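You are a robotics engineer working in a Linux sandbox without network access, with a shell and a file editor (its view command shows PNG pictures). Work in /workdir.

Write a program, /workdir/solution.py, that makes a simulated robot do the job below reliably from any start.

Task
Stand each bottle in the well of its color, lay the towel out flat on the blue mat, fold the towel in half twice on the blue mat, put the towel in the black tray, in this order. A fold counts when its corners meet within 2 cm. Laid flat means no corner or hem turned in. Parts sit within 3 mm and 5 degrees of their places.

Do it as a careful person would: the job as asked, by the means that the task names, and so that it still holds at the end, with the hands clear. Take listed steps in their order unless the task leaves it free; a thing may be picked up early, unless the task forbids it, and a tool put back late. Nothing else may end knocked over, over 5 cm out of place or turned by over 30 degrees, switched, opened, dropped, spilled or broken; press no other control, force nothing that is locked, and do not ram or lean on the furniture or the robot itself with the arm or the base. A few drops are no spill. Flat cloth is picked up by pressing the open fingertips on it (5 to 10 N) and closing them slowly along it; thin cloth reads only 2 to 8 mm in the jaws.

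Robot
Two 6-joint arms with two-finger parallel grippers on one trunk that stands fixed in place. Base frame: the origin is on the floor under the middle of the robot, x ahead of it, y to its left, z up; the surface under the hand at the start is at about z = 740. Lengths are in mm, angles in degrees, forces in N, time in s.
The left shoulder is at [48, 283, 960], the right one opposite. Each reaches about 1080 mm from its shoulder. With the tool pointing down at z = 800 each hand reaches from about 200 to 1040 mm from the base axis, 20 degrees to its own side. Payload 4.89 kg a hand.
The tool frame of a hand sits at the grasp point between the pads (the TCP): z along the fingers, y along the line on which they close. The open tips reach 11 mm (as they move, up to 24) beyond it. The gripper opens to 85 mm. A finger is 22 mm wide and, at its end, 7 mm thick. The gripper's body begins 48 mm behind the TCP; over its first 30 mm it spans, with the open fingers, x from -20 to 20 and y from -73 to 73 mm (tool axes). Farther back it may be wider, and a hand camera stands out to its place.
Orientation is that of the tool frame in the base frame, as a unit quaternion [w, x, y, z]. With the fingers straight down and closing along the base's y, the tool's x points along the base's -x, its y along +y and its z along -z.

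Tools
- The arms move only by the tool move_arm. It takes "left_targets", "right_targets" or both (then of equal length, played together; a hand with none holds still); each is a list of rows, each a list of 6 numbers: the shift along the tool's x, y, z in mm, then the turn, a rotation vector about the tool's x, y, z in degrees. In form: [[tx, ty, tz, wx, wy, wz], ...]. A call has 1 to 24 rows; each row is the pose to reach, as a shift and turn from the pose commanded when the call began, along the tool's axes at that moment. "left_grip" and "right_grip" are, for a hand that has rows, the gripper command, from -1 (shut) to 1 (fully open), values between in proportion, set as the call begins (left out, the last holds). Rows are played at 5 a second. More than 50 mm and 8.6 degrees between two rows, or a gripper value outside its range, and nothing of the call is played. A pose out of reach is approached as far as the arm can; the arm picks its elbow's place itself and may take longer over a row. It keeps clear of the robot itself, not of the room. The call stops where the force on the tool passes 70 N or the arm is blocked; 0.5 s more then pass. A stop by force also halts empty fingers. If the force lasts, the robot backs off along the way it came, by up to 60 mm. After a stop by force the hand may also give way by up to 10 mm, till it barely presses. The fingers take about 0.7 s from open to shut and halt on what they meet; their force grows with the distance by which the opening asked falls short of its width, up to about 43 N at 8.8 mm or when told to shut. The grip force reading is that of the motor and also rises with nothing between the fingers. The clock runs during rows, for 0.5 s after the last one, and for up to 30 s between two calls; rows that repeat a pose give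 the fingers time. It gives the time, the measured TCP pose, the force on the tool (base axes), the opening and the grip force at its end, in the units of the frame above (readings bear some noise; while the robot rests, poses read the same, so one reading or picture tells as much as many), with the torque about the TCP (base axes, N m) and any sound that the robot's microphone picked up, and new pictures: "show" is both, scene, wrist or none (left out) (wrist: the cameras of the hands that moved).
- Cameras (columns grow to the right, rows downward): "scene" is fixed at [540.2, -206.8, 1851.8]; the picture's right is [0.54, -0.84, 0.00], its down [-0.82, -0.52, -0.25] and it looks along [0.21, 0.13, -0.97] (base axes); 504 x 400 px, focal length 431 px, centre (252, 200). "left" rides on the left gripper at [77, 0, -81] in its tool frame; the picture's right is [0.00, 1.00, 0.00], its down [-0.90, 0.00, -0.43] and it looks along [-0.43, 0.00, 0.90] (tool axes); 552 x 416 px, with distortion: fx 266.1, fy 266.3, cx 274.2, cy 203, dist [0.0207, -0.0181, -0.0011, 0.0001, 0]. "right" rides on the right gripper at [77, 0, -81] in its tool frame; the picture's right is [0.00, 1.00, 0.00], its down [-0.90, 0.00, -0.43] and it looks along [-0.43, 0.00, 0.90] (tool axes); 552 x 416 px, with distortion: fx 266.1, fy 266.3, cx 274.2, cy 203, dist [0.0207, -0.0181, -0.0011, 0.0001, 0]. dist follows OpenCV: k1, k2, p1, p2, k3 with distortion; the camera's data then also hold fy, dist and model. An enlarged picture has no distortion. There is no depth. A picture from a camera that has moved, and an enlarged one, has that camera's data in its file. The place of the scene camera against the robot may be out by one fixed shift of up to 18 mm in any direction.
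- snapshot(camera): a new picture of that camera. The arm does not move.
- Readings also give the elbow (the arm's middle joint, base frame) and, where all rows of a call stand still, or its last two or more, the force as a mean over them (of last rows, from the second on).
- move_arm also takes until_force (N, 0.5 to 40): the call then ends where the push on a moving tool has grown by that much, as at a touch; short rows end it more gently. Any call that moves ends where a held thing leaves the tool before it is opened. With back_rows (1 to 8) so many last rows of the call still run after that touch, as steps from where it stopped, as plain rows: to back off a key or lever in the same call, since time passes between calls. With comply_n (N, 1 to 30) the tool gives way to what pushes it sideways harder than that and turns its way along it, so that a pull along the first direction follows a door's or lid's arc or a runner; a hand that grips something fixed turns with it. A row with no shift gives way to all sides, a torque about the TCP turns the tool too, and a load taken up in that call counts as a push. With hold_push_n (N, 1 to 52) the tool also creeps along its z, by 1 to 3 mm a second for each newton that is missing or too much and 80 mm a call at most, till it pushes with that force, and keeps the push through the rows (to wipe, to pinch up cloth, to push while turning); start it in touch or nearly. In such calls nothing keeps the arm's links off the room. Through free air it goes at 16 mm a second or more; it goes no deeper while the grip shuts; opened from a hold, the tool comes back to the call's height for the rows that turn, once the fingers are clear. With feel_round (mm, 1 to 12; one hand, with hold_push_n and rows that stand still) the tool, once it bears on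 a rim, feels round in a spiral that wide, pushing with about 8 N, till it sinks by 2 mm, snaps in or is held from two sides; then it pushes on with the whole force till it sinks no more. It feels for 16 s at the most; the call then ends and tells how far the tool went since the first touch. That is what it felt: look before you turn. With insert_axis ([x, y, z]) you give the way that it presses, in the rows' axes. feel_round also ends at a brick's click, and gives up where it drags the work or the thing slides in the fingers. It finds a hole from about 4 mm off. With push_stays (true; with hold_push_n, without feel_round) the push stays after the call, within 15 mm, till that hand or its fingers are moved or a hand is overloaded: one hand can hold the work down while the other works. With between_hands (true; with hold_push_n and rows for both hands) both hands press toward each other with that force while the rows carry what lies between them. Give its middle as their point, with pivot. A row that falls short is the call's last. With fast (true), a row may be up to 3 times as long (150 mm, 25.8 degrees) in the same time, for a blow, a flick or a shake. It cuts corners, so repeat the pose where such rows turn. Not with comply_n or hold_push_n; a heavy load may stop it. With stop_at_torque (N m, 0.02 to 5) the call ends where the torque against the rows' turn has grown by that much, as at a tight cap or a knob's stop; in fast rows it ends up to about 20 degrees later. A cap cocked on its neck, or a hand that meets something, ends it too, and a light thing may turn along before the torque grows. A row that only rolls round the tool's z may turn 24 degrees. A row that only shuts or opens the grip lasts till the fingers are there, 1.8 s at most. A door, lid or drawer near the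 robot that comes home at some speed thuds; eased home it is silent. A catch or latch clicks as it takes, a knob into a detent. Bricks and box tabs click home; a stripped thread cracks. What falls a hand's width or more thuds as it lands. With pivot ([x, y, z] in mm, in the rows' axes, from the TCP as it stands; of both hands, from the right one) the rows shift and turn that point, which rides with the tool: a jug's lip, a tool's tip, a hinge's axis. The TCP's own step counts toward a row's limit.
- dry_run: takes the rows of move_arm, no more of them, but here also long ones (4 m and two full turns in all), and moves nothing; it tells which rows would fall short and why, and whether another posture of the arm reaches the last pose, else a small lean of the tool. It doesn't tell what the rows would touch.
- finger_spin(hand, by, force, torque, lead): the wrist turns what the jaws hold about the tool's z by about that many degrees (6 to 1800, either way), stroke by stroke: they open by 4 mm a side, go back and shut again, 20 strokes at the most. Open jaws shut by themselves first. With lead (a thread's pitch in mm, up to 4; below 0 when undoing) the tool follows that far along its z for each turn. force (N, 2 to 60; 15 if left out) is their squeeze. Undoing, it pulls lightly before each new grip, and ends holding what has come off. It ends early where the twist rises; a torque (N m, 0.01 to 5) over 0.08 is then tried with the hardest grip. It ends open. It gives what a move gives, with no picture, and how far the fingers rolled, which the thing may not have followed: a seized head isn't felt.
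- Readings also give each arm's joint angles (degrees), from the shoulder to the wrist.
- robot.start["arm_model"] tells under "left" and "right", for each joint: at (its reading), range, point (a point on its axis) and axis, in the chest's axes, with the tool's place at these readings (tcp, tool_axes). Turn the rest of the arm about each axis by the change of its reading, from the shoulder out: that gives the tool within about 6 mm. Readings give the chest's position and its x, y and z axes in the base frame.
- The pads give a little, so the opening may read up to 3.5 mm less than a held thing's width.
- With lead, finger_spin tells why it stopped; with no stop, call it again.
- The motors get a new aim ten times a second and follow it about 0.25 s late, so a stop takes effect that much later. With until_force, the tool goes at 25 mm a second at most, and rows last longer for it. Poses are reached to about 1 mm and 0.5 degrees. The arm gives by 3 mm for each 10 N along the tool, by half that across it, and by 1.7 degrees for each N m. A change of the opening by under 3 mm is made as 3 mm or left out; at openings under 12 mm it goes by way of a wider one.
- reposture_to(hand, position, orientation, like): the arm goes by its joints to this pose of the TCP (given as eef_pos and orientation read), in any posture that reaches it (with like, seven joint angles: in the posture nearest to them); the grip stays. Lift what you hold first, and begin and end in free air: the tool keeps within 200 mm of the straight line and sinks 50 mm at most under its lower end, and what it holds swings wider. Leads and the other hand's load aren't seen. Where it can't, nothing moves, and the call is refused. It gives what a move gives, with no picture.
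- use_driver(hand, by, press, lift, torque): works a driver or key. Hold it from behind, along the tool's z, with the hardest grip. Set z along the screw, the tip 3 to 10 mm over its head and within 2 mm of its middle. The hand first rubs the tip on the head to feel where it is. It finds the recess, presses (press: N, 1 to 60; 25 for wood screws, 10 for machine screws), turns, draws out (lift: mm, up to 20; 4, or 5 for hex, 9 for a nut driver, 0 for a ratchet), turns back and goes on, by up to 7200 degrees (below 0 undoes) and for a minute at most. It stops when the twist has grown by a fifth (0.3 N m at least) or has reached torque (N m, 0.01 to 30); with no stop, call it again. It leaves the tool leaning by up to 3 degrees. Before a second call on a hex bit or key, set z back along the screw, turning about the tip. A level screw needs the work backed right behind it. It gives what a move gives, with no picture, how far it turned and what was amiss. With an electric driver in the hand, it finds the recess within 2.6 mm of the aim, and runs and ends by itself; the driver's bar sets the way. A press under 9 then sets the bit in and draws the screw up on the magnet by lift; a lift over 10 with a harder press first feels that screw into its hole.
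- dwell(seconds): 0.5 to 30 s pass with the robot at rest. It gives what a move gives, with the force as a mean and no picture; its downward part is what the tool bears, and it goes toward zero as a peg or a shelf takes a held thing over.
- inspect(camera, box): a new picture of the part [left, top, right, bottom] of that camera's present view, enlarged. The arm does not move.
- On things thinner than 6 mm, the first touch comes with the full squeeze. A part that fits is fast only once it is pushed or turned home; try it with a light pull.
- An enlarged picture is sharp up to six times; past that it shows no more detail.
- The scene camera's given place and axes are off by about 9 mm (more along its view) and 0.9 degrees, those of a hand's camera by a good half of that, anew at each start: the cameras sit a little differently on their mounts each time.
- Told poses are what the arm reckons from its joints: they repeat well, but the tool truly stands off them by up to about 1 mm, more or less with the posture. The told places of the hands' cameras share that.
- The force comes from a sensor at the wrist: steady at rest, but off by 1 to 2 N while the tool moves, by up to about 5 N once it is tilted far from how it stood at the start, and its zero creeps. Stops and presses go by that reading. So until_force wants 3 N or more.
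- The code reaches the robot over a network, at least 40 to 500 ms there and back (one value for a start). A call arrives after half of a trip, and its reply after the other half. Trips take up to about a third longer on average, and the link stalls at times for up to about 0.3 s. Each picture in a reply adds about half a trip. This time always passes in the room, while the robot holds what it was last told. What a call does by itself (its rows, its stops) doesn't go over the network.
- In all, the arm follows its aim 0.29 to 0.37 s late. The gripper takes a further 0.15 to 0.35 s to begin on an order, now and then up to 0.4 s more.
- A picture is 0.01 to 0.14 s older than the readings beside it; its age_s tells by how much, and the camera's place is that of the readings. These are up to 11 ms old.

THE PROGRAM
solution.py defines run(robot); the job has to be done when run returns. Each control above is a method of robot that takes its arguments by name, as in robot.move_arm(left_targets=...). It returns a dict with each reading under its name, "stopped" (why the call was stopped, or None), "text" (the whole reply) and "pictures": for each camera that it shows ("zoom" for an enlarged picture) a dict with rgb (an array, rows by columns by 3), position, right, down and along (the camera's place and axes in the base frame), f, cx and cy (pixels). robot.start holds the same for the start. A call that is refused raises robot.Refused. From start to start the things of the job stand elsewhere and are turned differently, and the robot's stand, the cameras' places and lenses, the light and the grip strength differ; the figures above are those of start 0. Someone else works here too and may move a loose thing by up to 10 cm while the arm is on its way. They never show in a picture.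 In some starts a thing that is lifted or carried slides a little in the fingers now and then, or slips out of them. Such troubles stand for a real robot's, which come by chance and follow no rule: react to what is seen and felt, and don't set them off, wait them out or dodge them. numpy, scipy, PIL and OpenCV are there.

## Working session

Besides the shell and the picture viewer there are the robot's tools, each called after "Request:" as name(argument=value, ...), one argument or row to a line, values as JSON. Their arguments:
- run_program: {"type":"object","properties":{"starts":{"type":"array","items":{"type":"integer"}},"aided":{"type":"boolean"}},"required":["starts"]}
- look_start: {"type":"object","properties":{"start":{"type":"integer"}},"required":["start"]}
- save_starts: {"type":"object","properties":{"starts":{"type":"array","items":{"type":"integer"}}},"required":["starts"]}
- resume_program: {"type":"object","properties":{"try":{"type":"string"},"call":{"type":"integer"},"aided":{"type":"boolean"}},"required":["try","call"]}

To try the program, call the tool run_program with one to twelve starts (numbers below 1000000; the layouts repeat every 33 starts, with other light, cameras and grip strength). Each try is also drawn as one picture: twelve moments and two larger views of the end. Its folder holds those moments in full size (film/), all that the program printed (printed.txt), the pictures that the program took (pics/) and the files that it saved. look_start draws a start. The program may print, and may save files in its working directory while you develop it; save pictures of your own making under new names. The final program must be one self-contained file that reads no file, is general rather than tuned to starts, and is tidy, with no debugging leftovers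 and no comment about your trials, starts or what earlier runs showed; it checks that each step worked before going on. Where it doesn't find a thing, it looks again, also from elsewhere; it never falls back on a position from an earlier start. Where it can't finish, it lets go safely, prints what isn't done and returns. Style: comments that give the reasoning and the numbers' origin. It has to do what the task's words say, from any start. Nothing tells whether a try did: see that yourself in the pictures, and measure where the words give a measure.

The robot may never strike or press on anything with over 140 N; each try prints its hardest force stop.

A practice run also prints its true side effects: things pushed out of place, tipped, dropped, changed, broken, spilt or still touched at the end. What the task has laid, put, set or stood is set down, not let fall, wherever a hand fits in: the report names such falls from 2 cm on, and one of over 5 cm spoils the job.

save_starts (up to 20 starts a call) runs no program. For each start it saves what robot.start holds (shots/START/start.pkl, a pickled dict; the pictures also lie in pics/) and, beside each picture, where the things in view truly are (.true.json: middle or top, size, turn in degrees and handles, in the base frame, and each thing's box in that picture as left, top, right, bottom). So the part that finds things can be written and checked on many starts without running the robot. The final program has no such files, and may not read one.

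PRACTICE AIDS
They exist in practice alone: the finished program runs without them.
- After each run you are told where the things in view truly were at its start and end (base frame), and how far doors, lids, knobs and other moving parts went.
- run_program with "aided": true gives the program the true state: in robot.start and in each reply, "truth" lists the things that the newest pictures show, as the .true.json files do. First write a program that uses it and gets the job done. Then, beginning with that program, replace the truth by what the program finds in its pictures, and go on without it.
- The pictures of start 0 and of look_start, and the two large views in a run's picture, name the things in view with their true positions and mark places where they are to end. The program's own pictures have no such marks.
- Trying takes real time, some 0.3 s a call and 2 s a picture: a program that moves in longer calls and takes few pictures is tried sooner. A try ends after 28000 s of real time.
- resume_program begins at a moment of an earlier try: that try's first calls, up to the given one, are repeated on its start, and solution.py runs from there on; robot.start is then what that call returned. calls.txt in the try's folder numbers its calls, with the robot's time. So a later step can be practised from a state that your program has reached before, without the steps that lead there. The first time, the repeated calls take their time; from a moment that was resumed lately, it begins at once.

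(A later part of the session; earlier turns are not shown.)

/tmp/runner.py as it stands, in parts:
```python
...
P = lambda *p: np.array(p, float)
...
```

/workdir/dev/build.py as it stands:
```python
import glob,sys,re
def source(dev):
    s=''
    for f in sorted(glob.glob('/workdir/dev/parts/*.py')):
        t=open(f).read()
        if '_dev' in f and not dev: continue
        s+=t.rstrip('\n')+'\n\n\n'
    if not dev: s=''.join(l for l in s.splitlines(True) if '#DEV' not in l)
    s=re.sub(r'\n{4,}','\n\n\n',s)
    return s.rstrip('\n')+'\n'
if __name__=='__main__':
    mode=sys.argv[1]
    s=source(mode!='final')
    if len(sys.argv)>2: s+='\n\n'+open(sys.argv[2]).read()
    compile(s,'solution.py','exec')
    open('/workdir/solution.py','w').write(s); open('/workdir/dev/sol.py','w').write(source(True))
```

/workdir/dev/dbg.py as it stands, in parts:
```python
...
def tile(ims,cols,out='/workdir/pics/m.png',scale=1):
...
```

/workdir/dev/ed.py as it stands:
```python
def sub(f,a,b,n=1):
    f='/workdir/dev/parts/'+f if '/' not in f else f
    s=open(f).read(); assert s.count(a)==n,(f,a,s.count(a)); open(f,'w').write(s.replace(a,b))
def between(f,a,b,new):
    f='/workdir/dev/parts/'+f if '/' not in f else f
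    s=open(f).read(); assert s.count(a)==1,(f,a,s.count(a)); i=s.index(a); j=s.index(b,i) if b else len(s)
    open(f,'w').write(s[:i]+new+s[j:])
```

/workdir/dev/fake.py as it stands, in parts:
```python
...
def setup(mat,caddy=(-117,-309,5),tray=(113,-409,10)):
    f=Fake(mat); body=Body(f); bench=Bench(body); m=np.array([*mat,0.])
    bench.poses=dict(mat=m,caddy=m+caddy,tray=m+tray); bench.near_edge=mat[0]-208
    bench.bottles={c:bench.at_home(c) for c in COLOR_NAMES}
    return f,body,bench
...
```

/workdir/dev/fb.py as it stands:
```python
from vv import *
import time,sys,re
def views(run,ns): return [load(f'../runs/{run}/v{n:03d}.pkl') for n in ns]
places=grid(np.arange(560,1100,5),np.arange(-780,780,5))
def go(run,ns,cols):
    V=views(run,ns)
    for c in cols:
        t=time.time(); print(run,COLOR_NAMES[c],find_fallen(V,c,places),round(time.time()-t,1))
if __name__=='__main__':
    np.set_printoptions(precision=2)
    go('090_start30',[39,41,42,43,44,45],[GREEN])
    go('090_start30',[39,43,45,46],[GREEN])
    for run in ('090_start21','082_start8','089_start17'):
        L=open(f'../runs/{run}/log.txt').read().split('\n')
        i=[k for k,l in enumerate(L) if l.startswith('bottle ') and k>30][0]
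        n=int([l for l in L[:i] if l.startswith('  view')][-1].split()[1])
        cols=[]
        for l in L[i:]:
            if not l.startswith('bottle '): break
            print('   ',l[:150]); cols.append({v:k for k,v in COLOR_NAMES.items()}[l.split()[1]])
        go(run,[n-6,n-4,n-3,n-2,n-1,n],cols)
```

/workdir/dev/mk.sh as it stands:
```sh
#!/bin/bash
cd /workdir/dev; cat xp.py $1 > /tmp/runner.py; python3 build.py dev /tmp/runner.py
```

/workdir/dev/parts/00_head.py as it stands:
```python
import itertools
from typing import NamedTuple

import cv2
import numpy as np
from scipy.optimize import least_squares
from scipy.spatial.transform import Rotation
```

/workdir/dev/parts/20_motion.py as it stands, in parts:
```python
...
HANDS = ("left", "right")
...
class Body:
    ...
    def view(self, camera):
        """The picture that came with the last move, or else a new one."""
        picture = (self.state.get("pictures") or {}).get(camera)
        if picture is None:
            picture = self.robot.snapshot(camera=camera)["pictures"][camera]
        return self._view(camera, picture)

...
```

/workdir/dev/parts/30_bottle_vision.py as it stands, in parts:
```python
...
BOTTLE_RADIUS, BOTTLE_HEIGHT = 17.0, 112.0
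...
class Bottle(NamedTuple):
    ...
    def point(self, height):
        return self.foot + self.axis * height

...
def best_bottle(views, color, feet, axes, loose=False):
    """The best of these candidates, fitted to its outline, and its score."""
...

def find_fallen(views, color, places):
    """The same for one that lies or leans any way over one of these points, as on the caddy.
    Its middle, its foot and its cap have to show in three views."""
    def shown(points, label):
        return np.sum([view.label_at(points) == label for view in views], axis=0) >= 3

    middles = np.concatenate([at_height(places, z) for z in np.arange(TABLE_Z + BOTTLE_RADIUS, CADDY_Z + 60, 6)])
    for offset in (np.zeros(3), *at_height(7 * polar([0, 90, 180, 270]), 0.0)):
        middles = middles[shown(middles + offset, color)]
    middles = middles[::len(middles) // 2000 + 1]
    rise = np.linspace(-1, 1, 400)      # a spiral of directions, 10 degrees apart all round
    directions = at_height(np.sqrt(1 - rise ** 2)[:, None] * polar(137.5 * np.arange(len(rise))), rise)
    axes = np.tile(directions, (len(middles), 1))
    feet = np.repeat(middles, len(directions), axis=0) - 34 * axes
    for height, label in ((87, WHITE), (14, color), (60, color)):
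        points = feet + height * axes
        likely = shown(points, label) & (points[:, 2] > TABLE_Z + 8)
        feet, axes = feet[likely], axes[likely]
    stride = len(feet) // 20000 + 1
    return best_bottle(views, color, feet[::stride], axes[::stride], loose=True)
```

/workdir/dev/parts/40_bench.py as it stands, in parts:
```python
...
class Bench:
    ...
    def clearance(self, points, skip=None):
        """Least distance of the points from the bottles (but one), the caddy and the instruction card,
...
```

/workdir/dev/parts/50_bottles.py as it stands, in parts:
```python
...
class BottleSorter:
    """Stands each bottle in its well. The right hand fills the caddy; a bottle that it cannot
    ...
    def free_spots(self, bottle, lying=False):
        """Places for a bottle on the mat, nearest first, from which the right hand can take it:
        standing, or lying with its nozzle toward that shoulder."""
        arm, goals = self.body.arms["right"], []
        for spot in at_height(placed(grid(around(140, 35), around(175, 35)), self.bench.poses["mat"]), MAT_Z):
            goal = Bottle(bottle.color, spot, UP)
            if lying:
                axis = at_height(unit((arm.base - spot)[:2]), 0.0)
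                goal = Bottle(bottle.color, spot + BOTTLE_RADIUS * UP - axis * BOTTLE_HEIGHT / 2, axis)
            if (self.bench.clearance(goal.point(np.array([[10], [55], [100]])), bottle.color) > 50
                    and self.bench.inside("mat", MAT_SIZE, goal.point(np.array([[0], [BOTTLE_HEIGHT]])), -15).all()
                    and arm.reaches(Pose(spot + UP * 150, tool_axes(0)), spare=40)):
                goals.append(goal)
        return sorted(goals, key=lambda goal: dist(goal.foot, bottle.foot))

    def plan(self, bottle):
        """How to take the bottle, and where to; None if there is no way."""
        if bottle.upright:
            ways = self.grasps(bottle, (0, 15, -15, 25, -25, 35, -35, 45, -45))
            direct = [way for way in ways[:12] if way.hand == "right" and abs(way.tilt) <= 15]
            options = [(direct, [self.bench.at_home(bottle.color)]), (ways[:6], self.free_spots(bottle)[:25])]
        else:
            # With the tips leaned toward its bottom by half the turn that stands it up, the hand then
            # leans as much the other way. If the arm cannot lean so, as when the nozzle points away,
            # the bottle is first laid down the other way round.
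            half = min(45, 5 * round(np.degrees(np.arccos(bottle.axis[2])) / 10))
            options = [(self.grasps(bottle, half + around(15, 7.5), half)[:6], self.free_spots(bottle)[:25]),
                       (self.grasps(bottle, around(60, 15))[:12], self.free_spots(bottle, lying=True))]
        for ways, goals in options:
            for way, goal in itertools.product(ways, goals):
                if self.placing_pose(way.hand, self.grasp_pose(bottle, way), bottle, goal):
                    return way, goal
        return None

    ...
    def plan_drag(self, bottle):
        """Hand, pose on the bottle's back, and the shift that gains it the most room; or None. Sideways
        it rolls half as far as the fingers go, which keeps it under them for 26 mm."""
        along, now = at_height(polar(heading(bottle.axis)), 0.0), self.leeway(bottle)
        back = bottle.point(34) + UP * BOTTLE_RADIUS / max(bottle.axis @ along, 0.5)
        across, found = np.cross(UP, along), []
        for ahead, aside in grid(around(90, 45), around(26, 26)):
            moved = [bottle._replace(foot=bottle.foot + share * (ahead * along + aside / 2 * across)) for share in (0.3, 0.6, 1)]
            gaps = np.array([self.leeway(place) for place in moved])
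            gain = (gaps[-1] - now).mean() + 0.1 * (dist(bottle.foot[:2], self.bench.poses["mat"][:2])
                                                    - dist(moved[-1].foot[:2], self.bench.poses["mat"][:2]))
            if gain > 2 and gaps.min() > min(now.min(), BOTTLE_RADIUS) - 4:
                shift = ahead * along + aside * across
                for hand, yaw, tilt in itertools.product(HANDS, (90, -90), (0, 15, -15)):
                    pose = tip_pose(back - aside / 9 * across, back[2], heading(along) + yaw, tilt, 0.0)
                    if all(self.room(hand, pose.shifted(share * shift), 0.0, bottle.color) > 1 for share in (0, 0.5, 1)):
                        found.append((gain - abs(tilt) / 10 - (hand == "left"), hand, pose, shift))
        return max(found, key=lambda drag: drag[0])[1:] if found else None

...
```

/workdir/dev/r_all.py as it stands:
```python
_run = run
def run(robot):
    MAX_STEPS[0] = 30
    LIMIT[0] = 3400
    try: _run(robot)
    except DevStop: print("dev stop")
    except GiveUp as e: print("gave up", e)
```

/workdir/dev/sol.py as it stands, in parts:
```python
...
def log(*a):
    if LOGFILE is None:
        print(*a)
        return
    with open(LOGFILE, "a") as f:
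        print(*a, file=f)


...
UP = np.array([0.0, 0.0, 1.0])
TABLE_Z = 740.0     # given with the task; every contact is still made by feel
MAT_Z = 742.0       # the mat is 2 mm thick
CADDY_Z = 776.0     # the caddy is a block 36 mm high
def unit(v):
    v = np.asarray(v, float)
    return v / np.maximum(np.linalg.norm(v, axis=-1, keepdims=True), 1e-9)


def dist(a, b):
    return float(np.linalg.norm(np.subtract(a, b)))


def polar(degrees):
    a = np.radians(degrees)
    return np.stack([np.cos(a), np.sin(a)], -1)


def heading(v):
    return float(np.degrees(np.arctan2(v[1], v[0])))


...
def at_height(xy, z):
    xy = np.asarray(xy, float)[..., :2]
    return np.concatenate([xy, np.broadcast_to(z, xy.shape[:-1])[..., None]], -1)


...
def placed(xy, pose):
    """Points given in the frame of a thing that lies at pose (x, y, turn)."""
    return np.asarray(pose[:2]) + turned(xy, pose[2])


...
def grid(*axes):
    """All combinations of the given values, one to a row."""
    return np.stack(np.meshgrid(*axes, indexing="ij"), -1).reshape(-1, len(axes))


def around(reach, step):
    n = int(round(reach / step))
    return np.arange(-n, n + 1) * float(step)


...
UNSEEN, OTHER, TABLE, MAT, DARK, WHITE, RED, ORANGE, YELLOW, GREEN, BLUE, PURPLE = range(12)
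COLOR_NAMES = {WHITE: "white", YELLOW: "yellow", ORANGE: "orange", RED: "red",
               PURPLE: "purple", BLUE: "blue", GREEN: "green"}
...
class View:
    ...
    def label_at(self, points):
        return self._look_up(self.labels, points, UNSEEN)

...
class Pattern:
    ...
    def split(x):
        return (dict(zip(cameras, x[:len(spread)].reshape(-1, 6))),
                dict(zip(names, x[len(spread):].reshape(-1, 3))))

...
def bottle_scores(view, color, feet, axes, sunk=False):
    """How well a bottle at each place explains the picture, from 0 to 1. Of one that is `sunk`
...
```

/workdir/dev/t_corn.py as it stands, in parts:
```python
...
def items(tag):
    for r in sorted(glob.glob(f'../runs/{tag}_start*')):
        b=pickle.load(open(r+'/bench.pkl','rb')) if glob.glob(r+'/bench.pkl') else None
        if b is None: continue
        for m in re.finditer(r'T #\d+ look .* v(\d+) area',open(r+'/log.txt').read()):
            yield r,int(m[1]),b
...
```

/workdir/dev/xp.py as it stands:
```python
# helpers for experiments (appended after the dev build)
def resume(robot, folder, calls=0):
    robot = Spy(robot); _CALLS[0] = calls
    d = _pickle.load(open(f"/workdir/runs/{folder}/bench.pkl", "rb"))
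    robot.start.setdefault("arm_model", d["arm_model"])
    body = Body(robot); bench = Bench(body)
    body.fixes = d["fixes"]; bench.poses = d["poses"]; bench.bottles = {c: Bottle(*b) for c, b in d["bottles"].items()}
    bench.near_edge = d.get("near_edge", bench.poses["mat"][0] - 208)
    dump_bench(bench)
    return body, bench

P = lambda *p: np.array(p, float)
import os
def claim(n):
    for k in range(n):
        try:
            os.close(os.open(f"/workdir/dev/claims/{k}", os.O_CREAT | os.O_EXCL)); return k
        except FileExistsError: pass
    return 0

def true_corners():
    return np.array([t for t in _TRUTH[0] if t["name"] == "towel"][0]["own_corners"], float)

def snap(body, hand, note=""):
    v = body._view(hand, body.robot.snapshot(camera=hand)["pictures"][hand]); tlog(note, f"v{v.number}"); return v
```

View /workdir/pics/m.png

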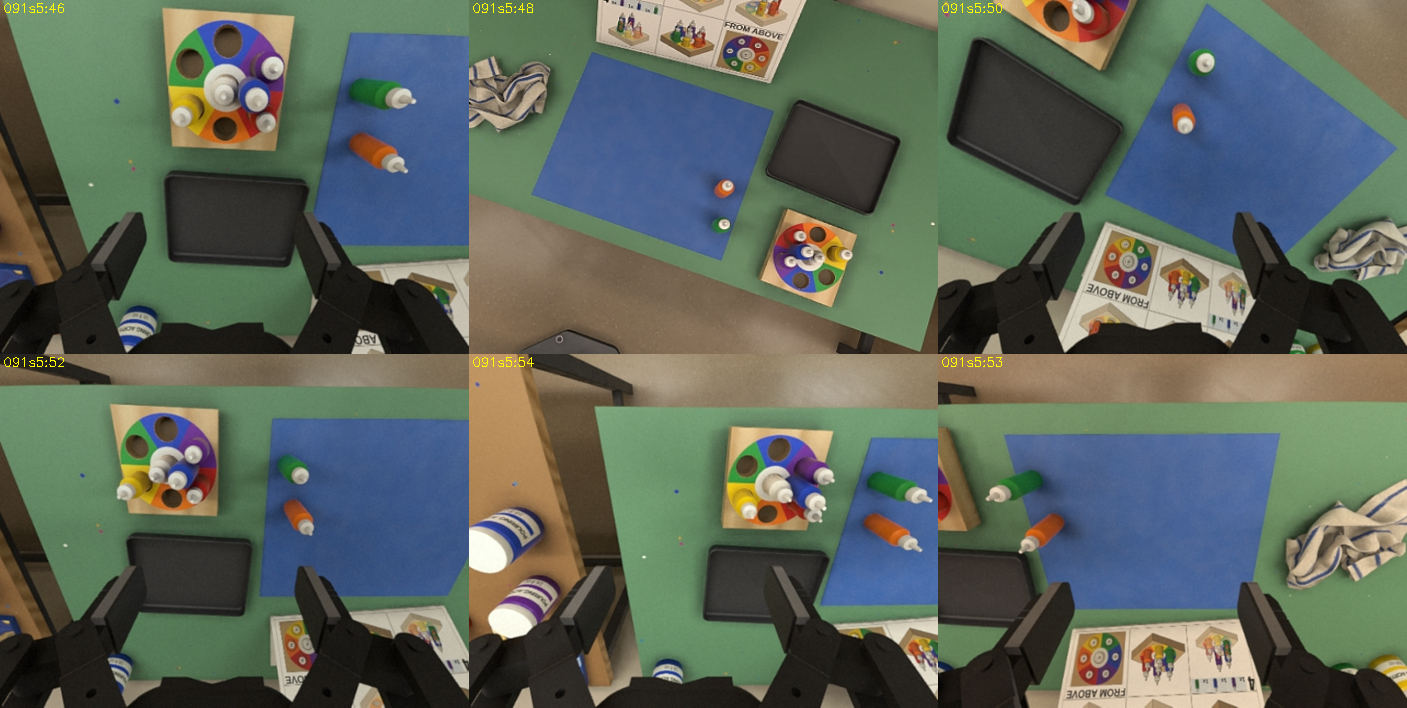

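```bash
cd /workdir/dev; cat > /tmp/e4.py <<'E'
import sys; sys.path.insert(0,'/workdir/dev')
from ed import *
between('30_bottle_vision.py','def find_fallen(views',None,'''def find_fallen(views, color, places):
    """The same for one that stands, lies or leans any way over one of these points, as on the caddy.
    The top of its body and its cap, which others hide least, have to show in three views."""
    def shown(points, label):
        return np.sum([view.label_at(points) == label for view in views], axis=0) >= 3

    tops = np.concatenate([at_height(places, z) for z in np.arange(TABLE_Z + BOTTLE_RADIUS, CADDY_Z + 80, 6)])
    for offset in (np.zeros(3), *at_height(4 * polar([0, 90, 180, 270]), 0.0)):
        tops = tops[shown(tops + offset, color)]
    tops = tops[::len(tops) // 2500 + 1]
    rise = np.linspace(-1, 1, 400)      # a spiral of directions, 10 degrees apart all round
    directions = at_height(np.sqrt(1 - rise ** 2)[:, None] * polar(137.5 * np.arange(len(rise))), rise)
    axes = np.tile(directions, (len(tops), 1))
    feet = np.repeat(tops, len(directions), axis=0) - 56 * axes
    for height, label in ((87, WHITE), (44, color)):
        likely = shown(feet + height * axes, label) & (feet[:, 2] > TABLE_Z - 5)
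        feet, axes = feet[likely], axes[likely]
    stride = len(feet) // 30000 + 1
    return best_bottle(views, color, feet[::stride], axes[::stride], loose=True)
''')
sub('50_bottles.py','''        standing, or lying with its nozzle toward that shoulder."""
        arm, goals = self.body.arms["right"], []
        for spot in at_height(placed(grid(around(140, 35), around(175, 35)), self.bench.poses["mat"]), MAT_Z):
            goal = Bottle(bottle.color, spot, UP)
            if lying:
                axis = at_height(unit((arm.base - spot)[:2]), 0.0)
''','''        standing, or lying with its nozzle toward that shoulder, give or take what the roll joint needs."""
        arm, goals = self.body.arms["right"], []
        spots = at_height(placed(grid(around(140, 35), around(175, 35)), self.bench.poses["mat"]), MAT_Z)
        for spot, turn in itertools.product(spots, (0, 50, -50) if lying else (0,)):
            goal = Bottle(bottle.color, spot, UP)
            if lying:
                axis = at_height(polar(heading(arm.base - spot) + turn), 0.0)
''')
sub('50_bottles.py','self.free_spots(bottle, lying=True))]','self.free_spots(bottle, lying=True)[:90])]')
E
python3 /tmp/e4.py; cat > fb2.py <<'E'
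from fb import *
import ast
np.set_printoptions(precision=2)
C={v:k for k,v in COLOR_NAMES.items()}
bad=0;n=0
for d in sorted(glob.glob('../runs/091_start*')):
    L=open(d+'/log.txt').read().split('\n'); seen=set(); on=set(); vs=[]
    for i,l in enumerate(L):
        if l.startswith('  view'): vs.append(int(l.split()[1]))
        if l.startswith('DROPPED'): on.add(l.split()[1])
        m=re.match(r'bottle (\w+) .*\((\[[-\d., ]+\]), [-\d.]+, (\S+)\)$',l)
        if m and m[1] in on:
            true=np.array(ast.literal_eval(m[2]))
            prev=[x for x in L[:i] if x.startswith('  view')][-6:]
            whole='left' in prev[-2] and 'right' in prev[-1] and 'left' in prev[-4]
            key=(m[1],tuple(true//8),whole)
            if key in seen: continue
            seen.add(key)
            ns=[vs[-9]]+vs[-7:] if whole else vs[-4:]
            t=time.time(); b,s=find_fallen(views(d.split('/')[-1],ns),C[m[1]],places if whole else true[:2]+grid(*[around(130,4)]*2))
            e=dist(b.point(56),true) if b else 999; n+=1
            if e>4 or s<0.7: print(d[-9:],m[1],'whole' if whole else 'near',true,'err',round(e,1),'score',round(s,2),b and b.axis,round(time.time()-t,1))
print(n)
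E
python3 fb2.py
```

```text
1_start10 purple whole [ 724. -383.  834.] err 2.7 score 0.65 [-0.02 -0.29  0.96] 1.3
1_start10 purple near [ 724. -383.  834.] err 2.0 score 0.7 [-0.04 -0.28  0.96] 0.3
1_start11 purple whole [ 725. -217.  759.] err 6.4 score 0.94 [0.04 1.   0.02] 1.1
91_start2 orange whole [ 768. -273.  757.] err 8.1 score 0.9 [ 1.   -0.01 -0.02] 1.2
91_start2 orange near [ 852. -255.  756.] err 4.5 score 1.0 [ 1.   -0.03 -0.02] 0.3
91_start2 blue whole [ 763. -319.  792.] err 9.0 score 0.85 [ 1.   -0.02  0.07] 1.6
91_start2 blue near [ 873. -318.  760.] err 4.6 score 1.0 [ 1.   -0.02 -0.  ] 0.3
91_start2 blue near [ 916. -355.  761.] err 6.7 score 1.0 [ 1.   -0.01  0.02] 0.3
91_start2 blue near [ 916. -365.  761.] err 6.2 score 1.0 [ 1.   -0.01  0.01] 0.3
91_start4 orange whole [ 651. -378.  793.] err 6.3 score 0.65 [-0.99  0.13 -0.01] 1.2
91_start5 orange whole [ 765. -457.  793.] err 4.6 score 0.65 [ 0.27 -0.96  0.04] 1.9
91_start5 blue whole [ 696. -377.  832.] err 23.5 score 0.12 [ 0.54 -0.69 -0.49] 0.7
73
```

```bash
cd /workdir/dev; cat > /tmp/t.py <<'E'
import sys; sys.path.insert(0,'/workdir/dev')
from fb import *
V=views('091_start5',[46,48,49,50,51,52,53,54])
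f=np.array([[696,-377,776.]])
for v in V: print(v.camera,bottle_scores(v,BLUE,f,UP[None]),bottle_scores(v,BLUE,f,UP[None],True),v.label_at(f+UP*np.array([[10],[30],[44],[56],[66],[87]])))
E
python3 /tmp/t.py
```

```text
right [0.1] [1.] [5 5 5 5 5 5]
scene [0.2] [0.8] [10 10  1  5  5  5]
left [0.] [0.] [0 0 0 0 0 0]
right [0.] [0.] [0 0 0 0 0 0]
left [0.] [0.] [0 0 0 0 0 0]
right [0.2] [1.] [10 10  5  5  5  5]
left [0.] [0.] [0 0 0 0 0 0]
right [0.3] [0.8] [ 3  3 10 10  5  5]
```

```bash
cd /workdir/dev; cat > t_lie.py <<'E'
from fake import *
import time,sys
from multiprocessing import Pool
def job(a):
    mat,x,y=a
    f,body,bench=setup(mat); bench.near_edge=mat[0]-232
    s=BottleSorter(bench); row=''
    for h in range(0,360,30):
        ax=at_height(polar(h),0.); mid=np.array([mat[0]+x,mat[1]+y,759.])
        b=Bottle(GREEN,mid-50*ax,ax); bench.bottles[GREEN]=b
        if bench.clearance(b.point(np.array([[0],[34],[68]])),GREEN)<17: row+=' '; continue
        p=s.plan(b)
        row+=('s' if p[1].upright else 't') if p else ('d' if s.plan_drag(b) else 'X')
    return row
if __name__=='__main__':
    xs=(-170,-80,0,80,160); ys=(260,100,-60,-190,-250)
    for mat in ((815,-15),(865,35)):
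        t=time.time()
        with Pool(8) as P: R=P.map(job,[(mat,x,y) for y in ys for x in xs])
        for i,y in enumerate(ys): print(y,'\t','|'.join(R[i*5:i*5+5]))
        print(time.time()-t)
E
nproc; timeout 550 python3 t_lie.py
```

```text
2
260 	 ssssssssssss|ssssssssssss|tsssssssssst|ttsssssssstt|tttdss ssdtt
100 	 ssssssssssss|tsssssssssss|ttsssssssstt|tttssssssstt|tttXss ssdtt
-60 	 ssssssssssss|tsssssssssss|ttssssssssst|tttssssssstt|tttXss ssXtt
-190 	 ts    sttttt|d     dttttt|t  sssssssss|tttssssssstt|tttdss ssdtt
-250 	             |            |   dtttttt  |tdtsssdsssst|XdddddXXsdtt
49.50317144393921
260 	 ssssssssssss|ssssssssssss|ttssssssssst|tttssssssttt|ttddss sXdtt
100 	 ssssssssssss|tsssssssssst|ttsssssssstt|tttssssssttt|ttXXss sXXtt
-60 	 ssssssssssss|ttssssssssss|tttssssssstt|ttttsssssstt|ttXXXs sXXtt
-190 	 ts    sttttt|d     dttttt|t  sssssssst|ttttsssssstt|tttXXs ssXXt
-250 	             |            |   ddttttt  |tdttssXssstt|XXXXXXXXsXXt
42.602017641067505
```

```bash
cd /workdir/dev; cat > /tmp/e5.py <<'E'
import sys; sys.path.insert(0,'/workdir/dev')
from ed import *
sub('50_bottles.py','itertools.product(HANDS, (90, -90), (0, 15, -15)):','itertools.product(HANDS, (90, -90), around(45, 15)):')
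s=open('parts/00_head.py').read()
open('parts/00_head.py','w').write('''"""Stands seven bottles in the wells of their colors, lays a towel flat on the mat, folds it in
half twice and puts it in the tray.

All places come from the cameras, whose mounts are first measured against the mat and the caddy.
Contacts are made by feel. Before each move the last one is checked in a new picture: a bottle
that is not where it should be is looked for and picked up again, and a towel that is not as it
should be is laid flat anew. Lengths are in mm and angles in degrees, in the robot's base frame.
"""

'''+s)
E
python3 /tmp/e5.py; python3 names.py; timeout 500 python3 t_fake.py 2>&1 | tail -30; grep -n "snap(\|peek(\|shot(\|log(\|noted(" parts/[1-9]*.py | grep -v "#DEV"; cat su.py
```

```text
undefined set()
attrs {'mean'}
unused ['P', '__bool__', '__getattr__', 'resume', 'claim', 'true_corners']
(815, -15)
   turn back calls 34 clear (30, 7, 'right')  [] 0
   f1 calls 49 clear (80, 36, 'right')  [] 0
   lay calls 61 clear (39, 52, 'right')  [] 0
   draw calls 67 clear (31, 66, 'right')  [] 0
   f2 calls 76 clear (52, 74, 'right')  [] 0
(815, 85)
   turn back calls 34 clear (30, 7, 'right')  [] 0
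   f1 calls 49 clear (72, 36, 'right')  [] 0
   lay calls 61 clear (39, 52, 'right')  [] 0
   draw calls 67 clear (30, 66, 'right')  [] 0
   f2 calls 76 clear (28, 74, 'right')  [] 0
(815, -115)
   turn back calls 34 clear (30, 7, 'right')  [] 0
   f1 calls 49 clear (89, 36, 'right')  [] 0
   lay calls 61 clear (39, 52, 'right')  [] 0
   draw calls 67 clear (31, 66, 'right')  [] 0
   f2 calls 76 clear (100, 68, 'right')  [] 0
(865, -115)
   turn back calls 34 clear (30, 7, 'right')  [] 0
   f1 calls 49 clear (93, 36, 'right')  [] 0
   lay calls 61 clear (39, 52, 'right')  [] 0
   draw calls 67 clear (30, 66, 'right')  [] 0
   f2 calls 76 clear (96, 68, 'right') BAD [('reach', 75, 'left', array([913.,  88., 783.]), array([ -8., 818., 107.,  81.])), ('reach', 75, 'left', array([915.,  88., 783.]), array([ -8., 819., 107.,  81.]))] 17
parts/20_motion.py:193:            picture = self.robot.snapshot(camera=camera)["pictures"][camera]
# su.py RUN [starts]: un-aided summary
import sys,re,glob
for d in sorted(glob.glob(f'../runs/{sys.argv[1]}_start*'),key=lambda s:int(s.split('start')[1])):
    s=d.split('start')[1]
    if sys.argv[2:] and s not in sys.argv[2:]: continue
    out=[]; near=''; t=0
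    for l in open(d+'/log.txt'):
        m=re.match(r'  \[#\d+ [\d.]+s/(\d+)',l)
        if m: t=int(m.group(1))
        if l.startswith('== step'): out.append('\n   '+{'fold the':'F1','fold it':'F2','put it':'TRAY'}.get(' '.join(l.split()[2:4]),l.split()[2])+' '+l.split()[-1])
        if l.startswith('near look'):
            m=re.search(r', (\d+), ([\d.]+)\)$',l); out.append(l.split()[2][0]+(m.group(2)[:3] if m else '-'))
        if l.startswith('T #') and ' look ' in l:
            m=re.search(r' v(\d+) area (\S+)',l); out.append(f'(v{m.group(1)} {float(m.group(2)):.2f})')
        if l.startswith('drawn'): out.append(f"D{l.split()[1]},{l.split()[2]}")
        if l.startswith('span'): out.append(f"S{float(l.split()[1]):.0f}")
        if l.startswith('expected'): out[-1]+=f"/{float(l.split()[1]):.0f}"
        if l.startswith('shade'): out.append('shade%.2f'%float(l.split()[1]))
        if l.startswith('SPOILED'): out.append('!'+l[8:].strip().replace('stopped in ','')[:42]+'!')
    txt=' '.join(out)
    if not sys.argv[2:]: txt=re.sub(r'\n +','|',re.sub(r' #\d+| \(v[^)]*\)| [lr][-\d.]+',"",txt))
    print(f's{s} {t}s',txt)
```

```bash
cd /workdir/dev; sed -i 's/LIMIT\[0\] = 3400/LIMIT[0] = 3600/' r_all.py; ./mk.sh r_all.py
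```

```text
(no output)
```

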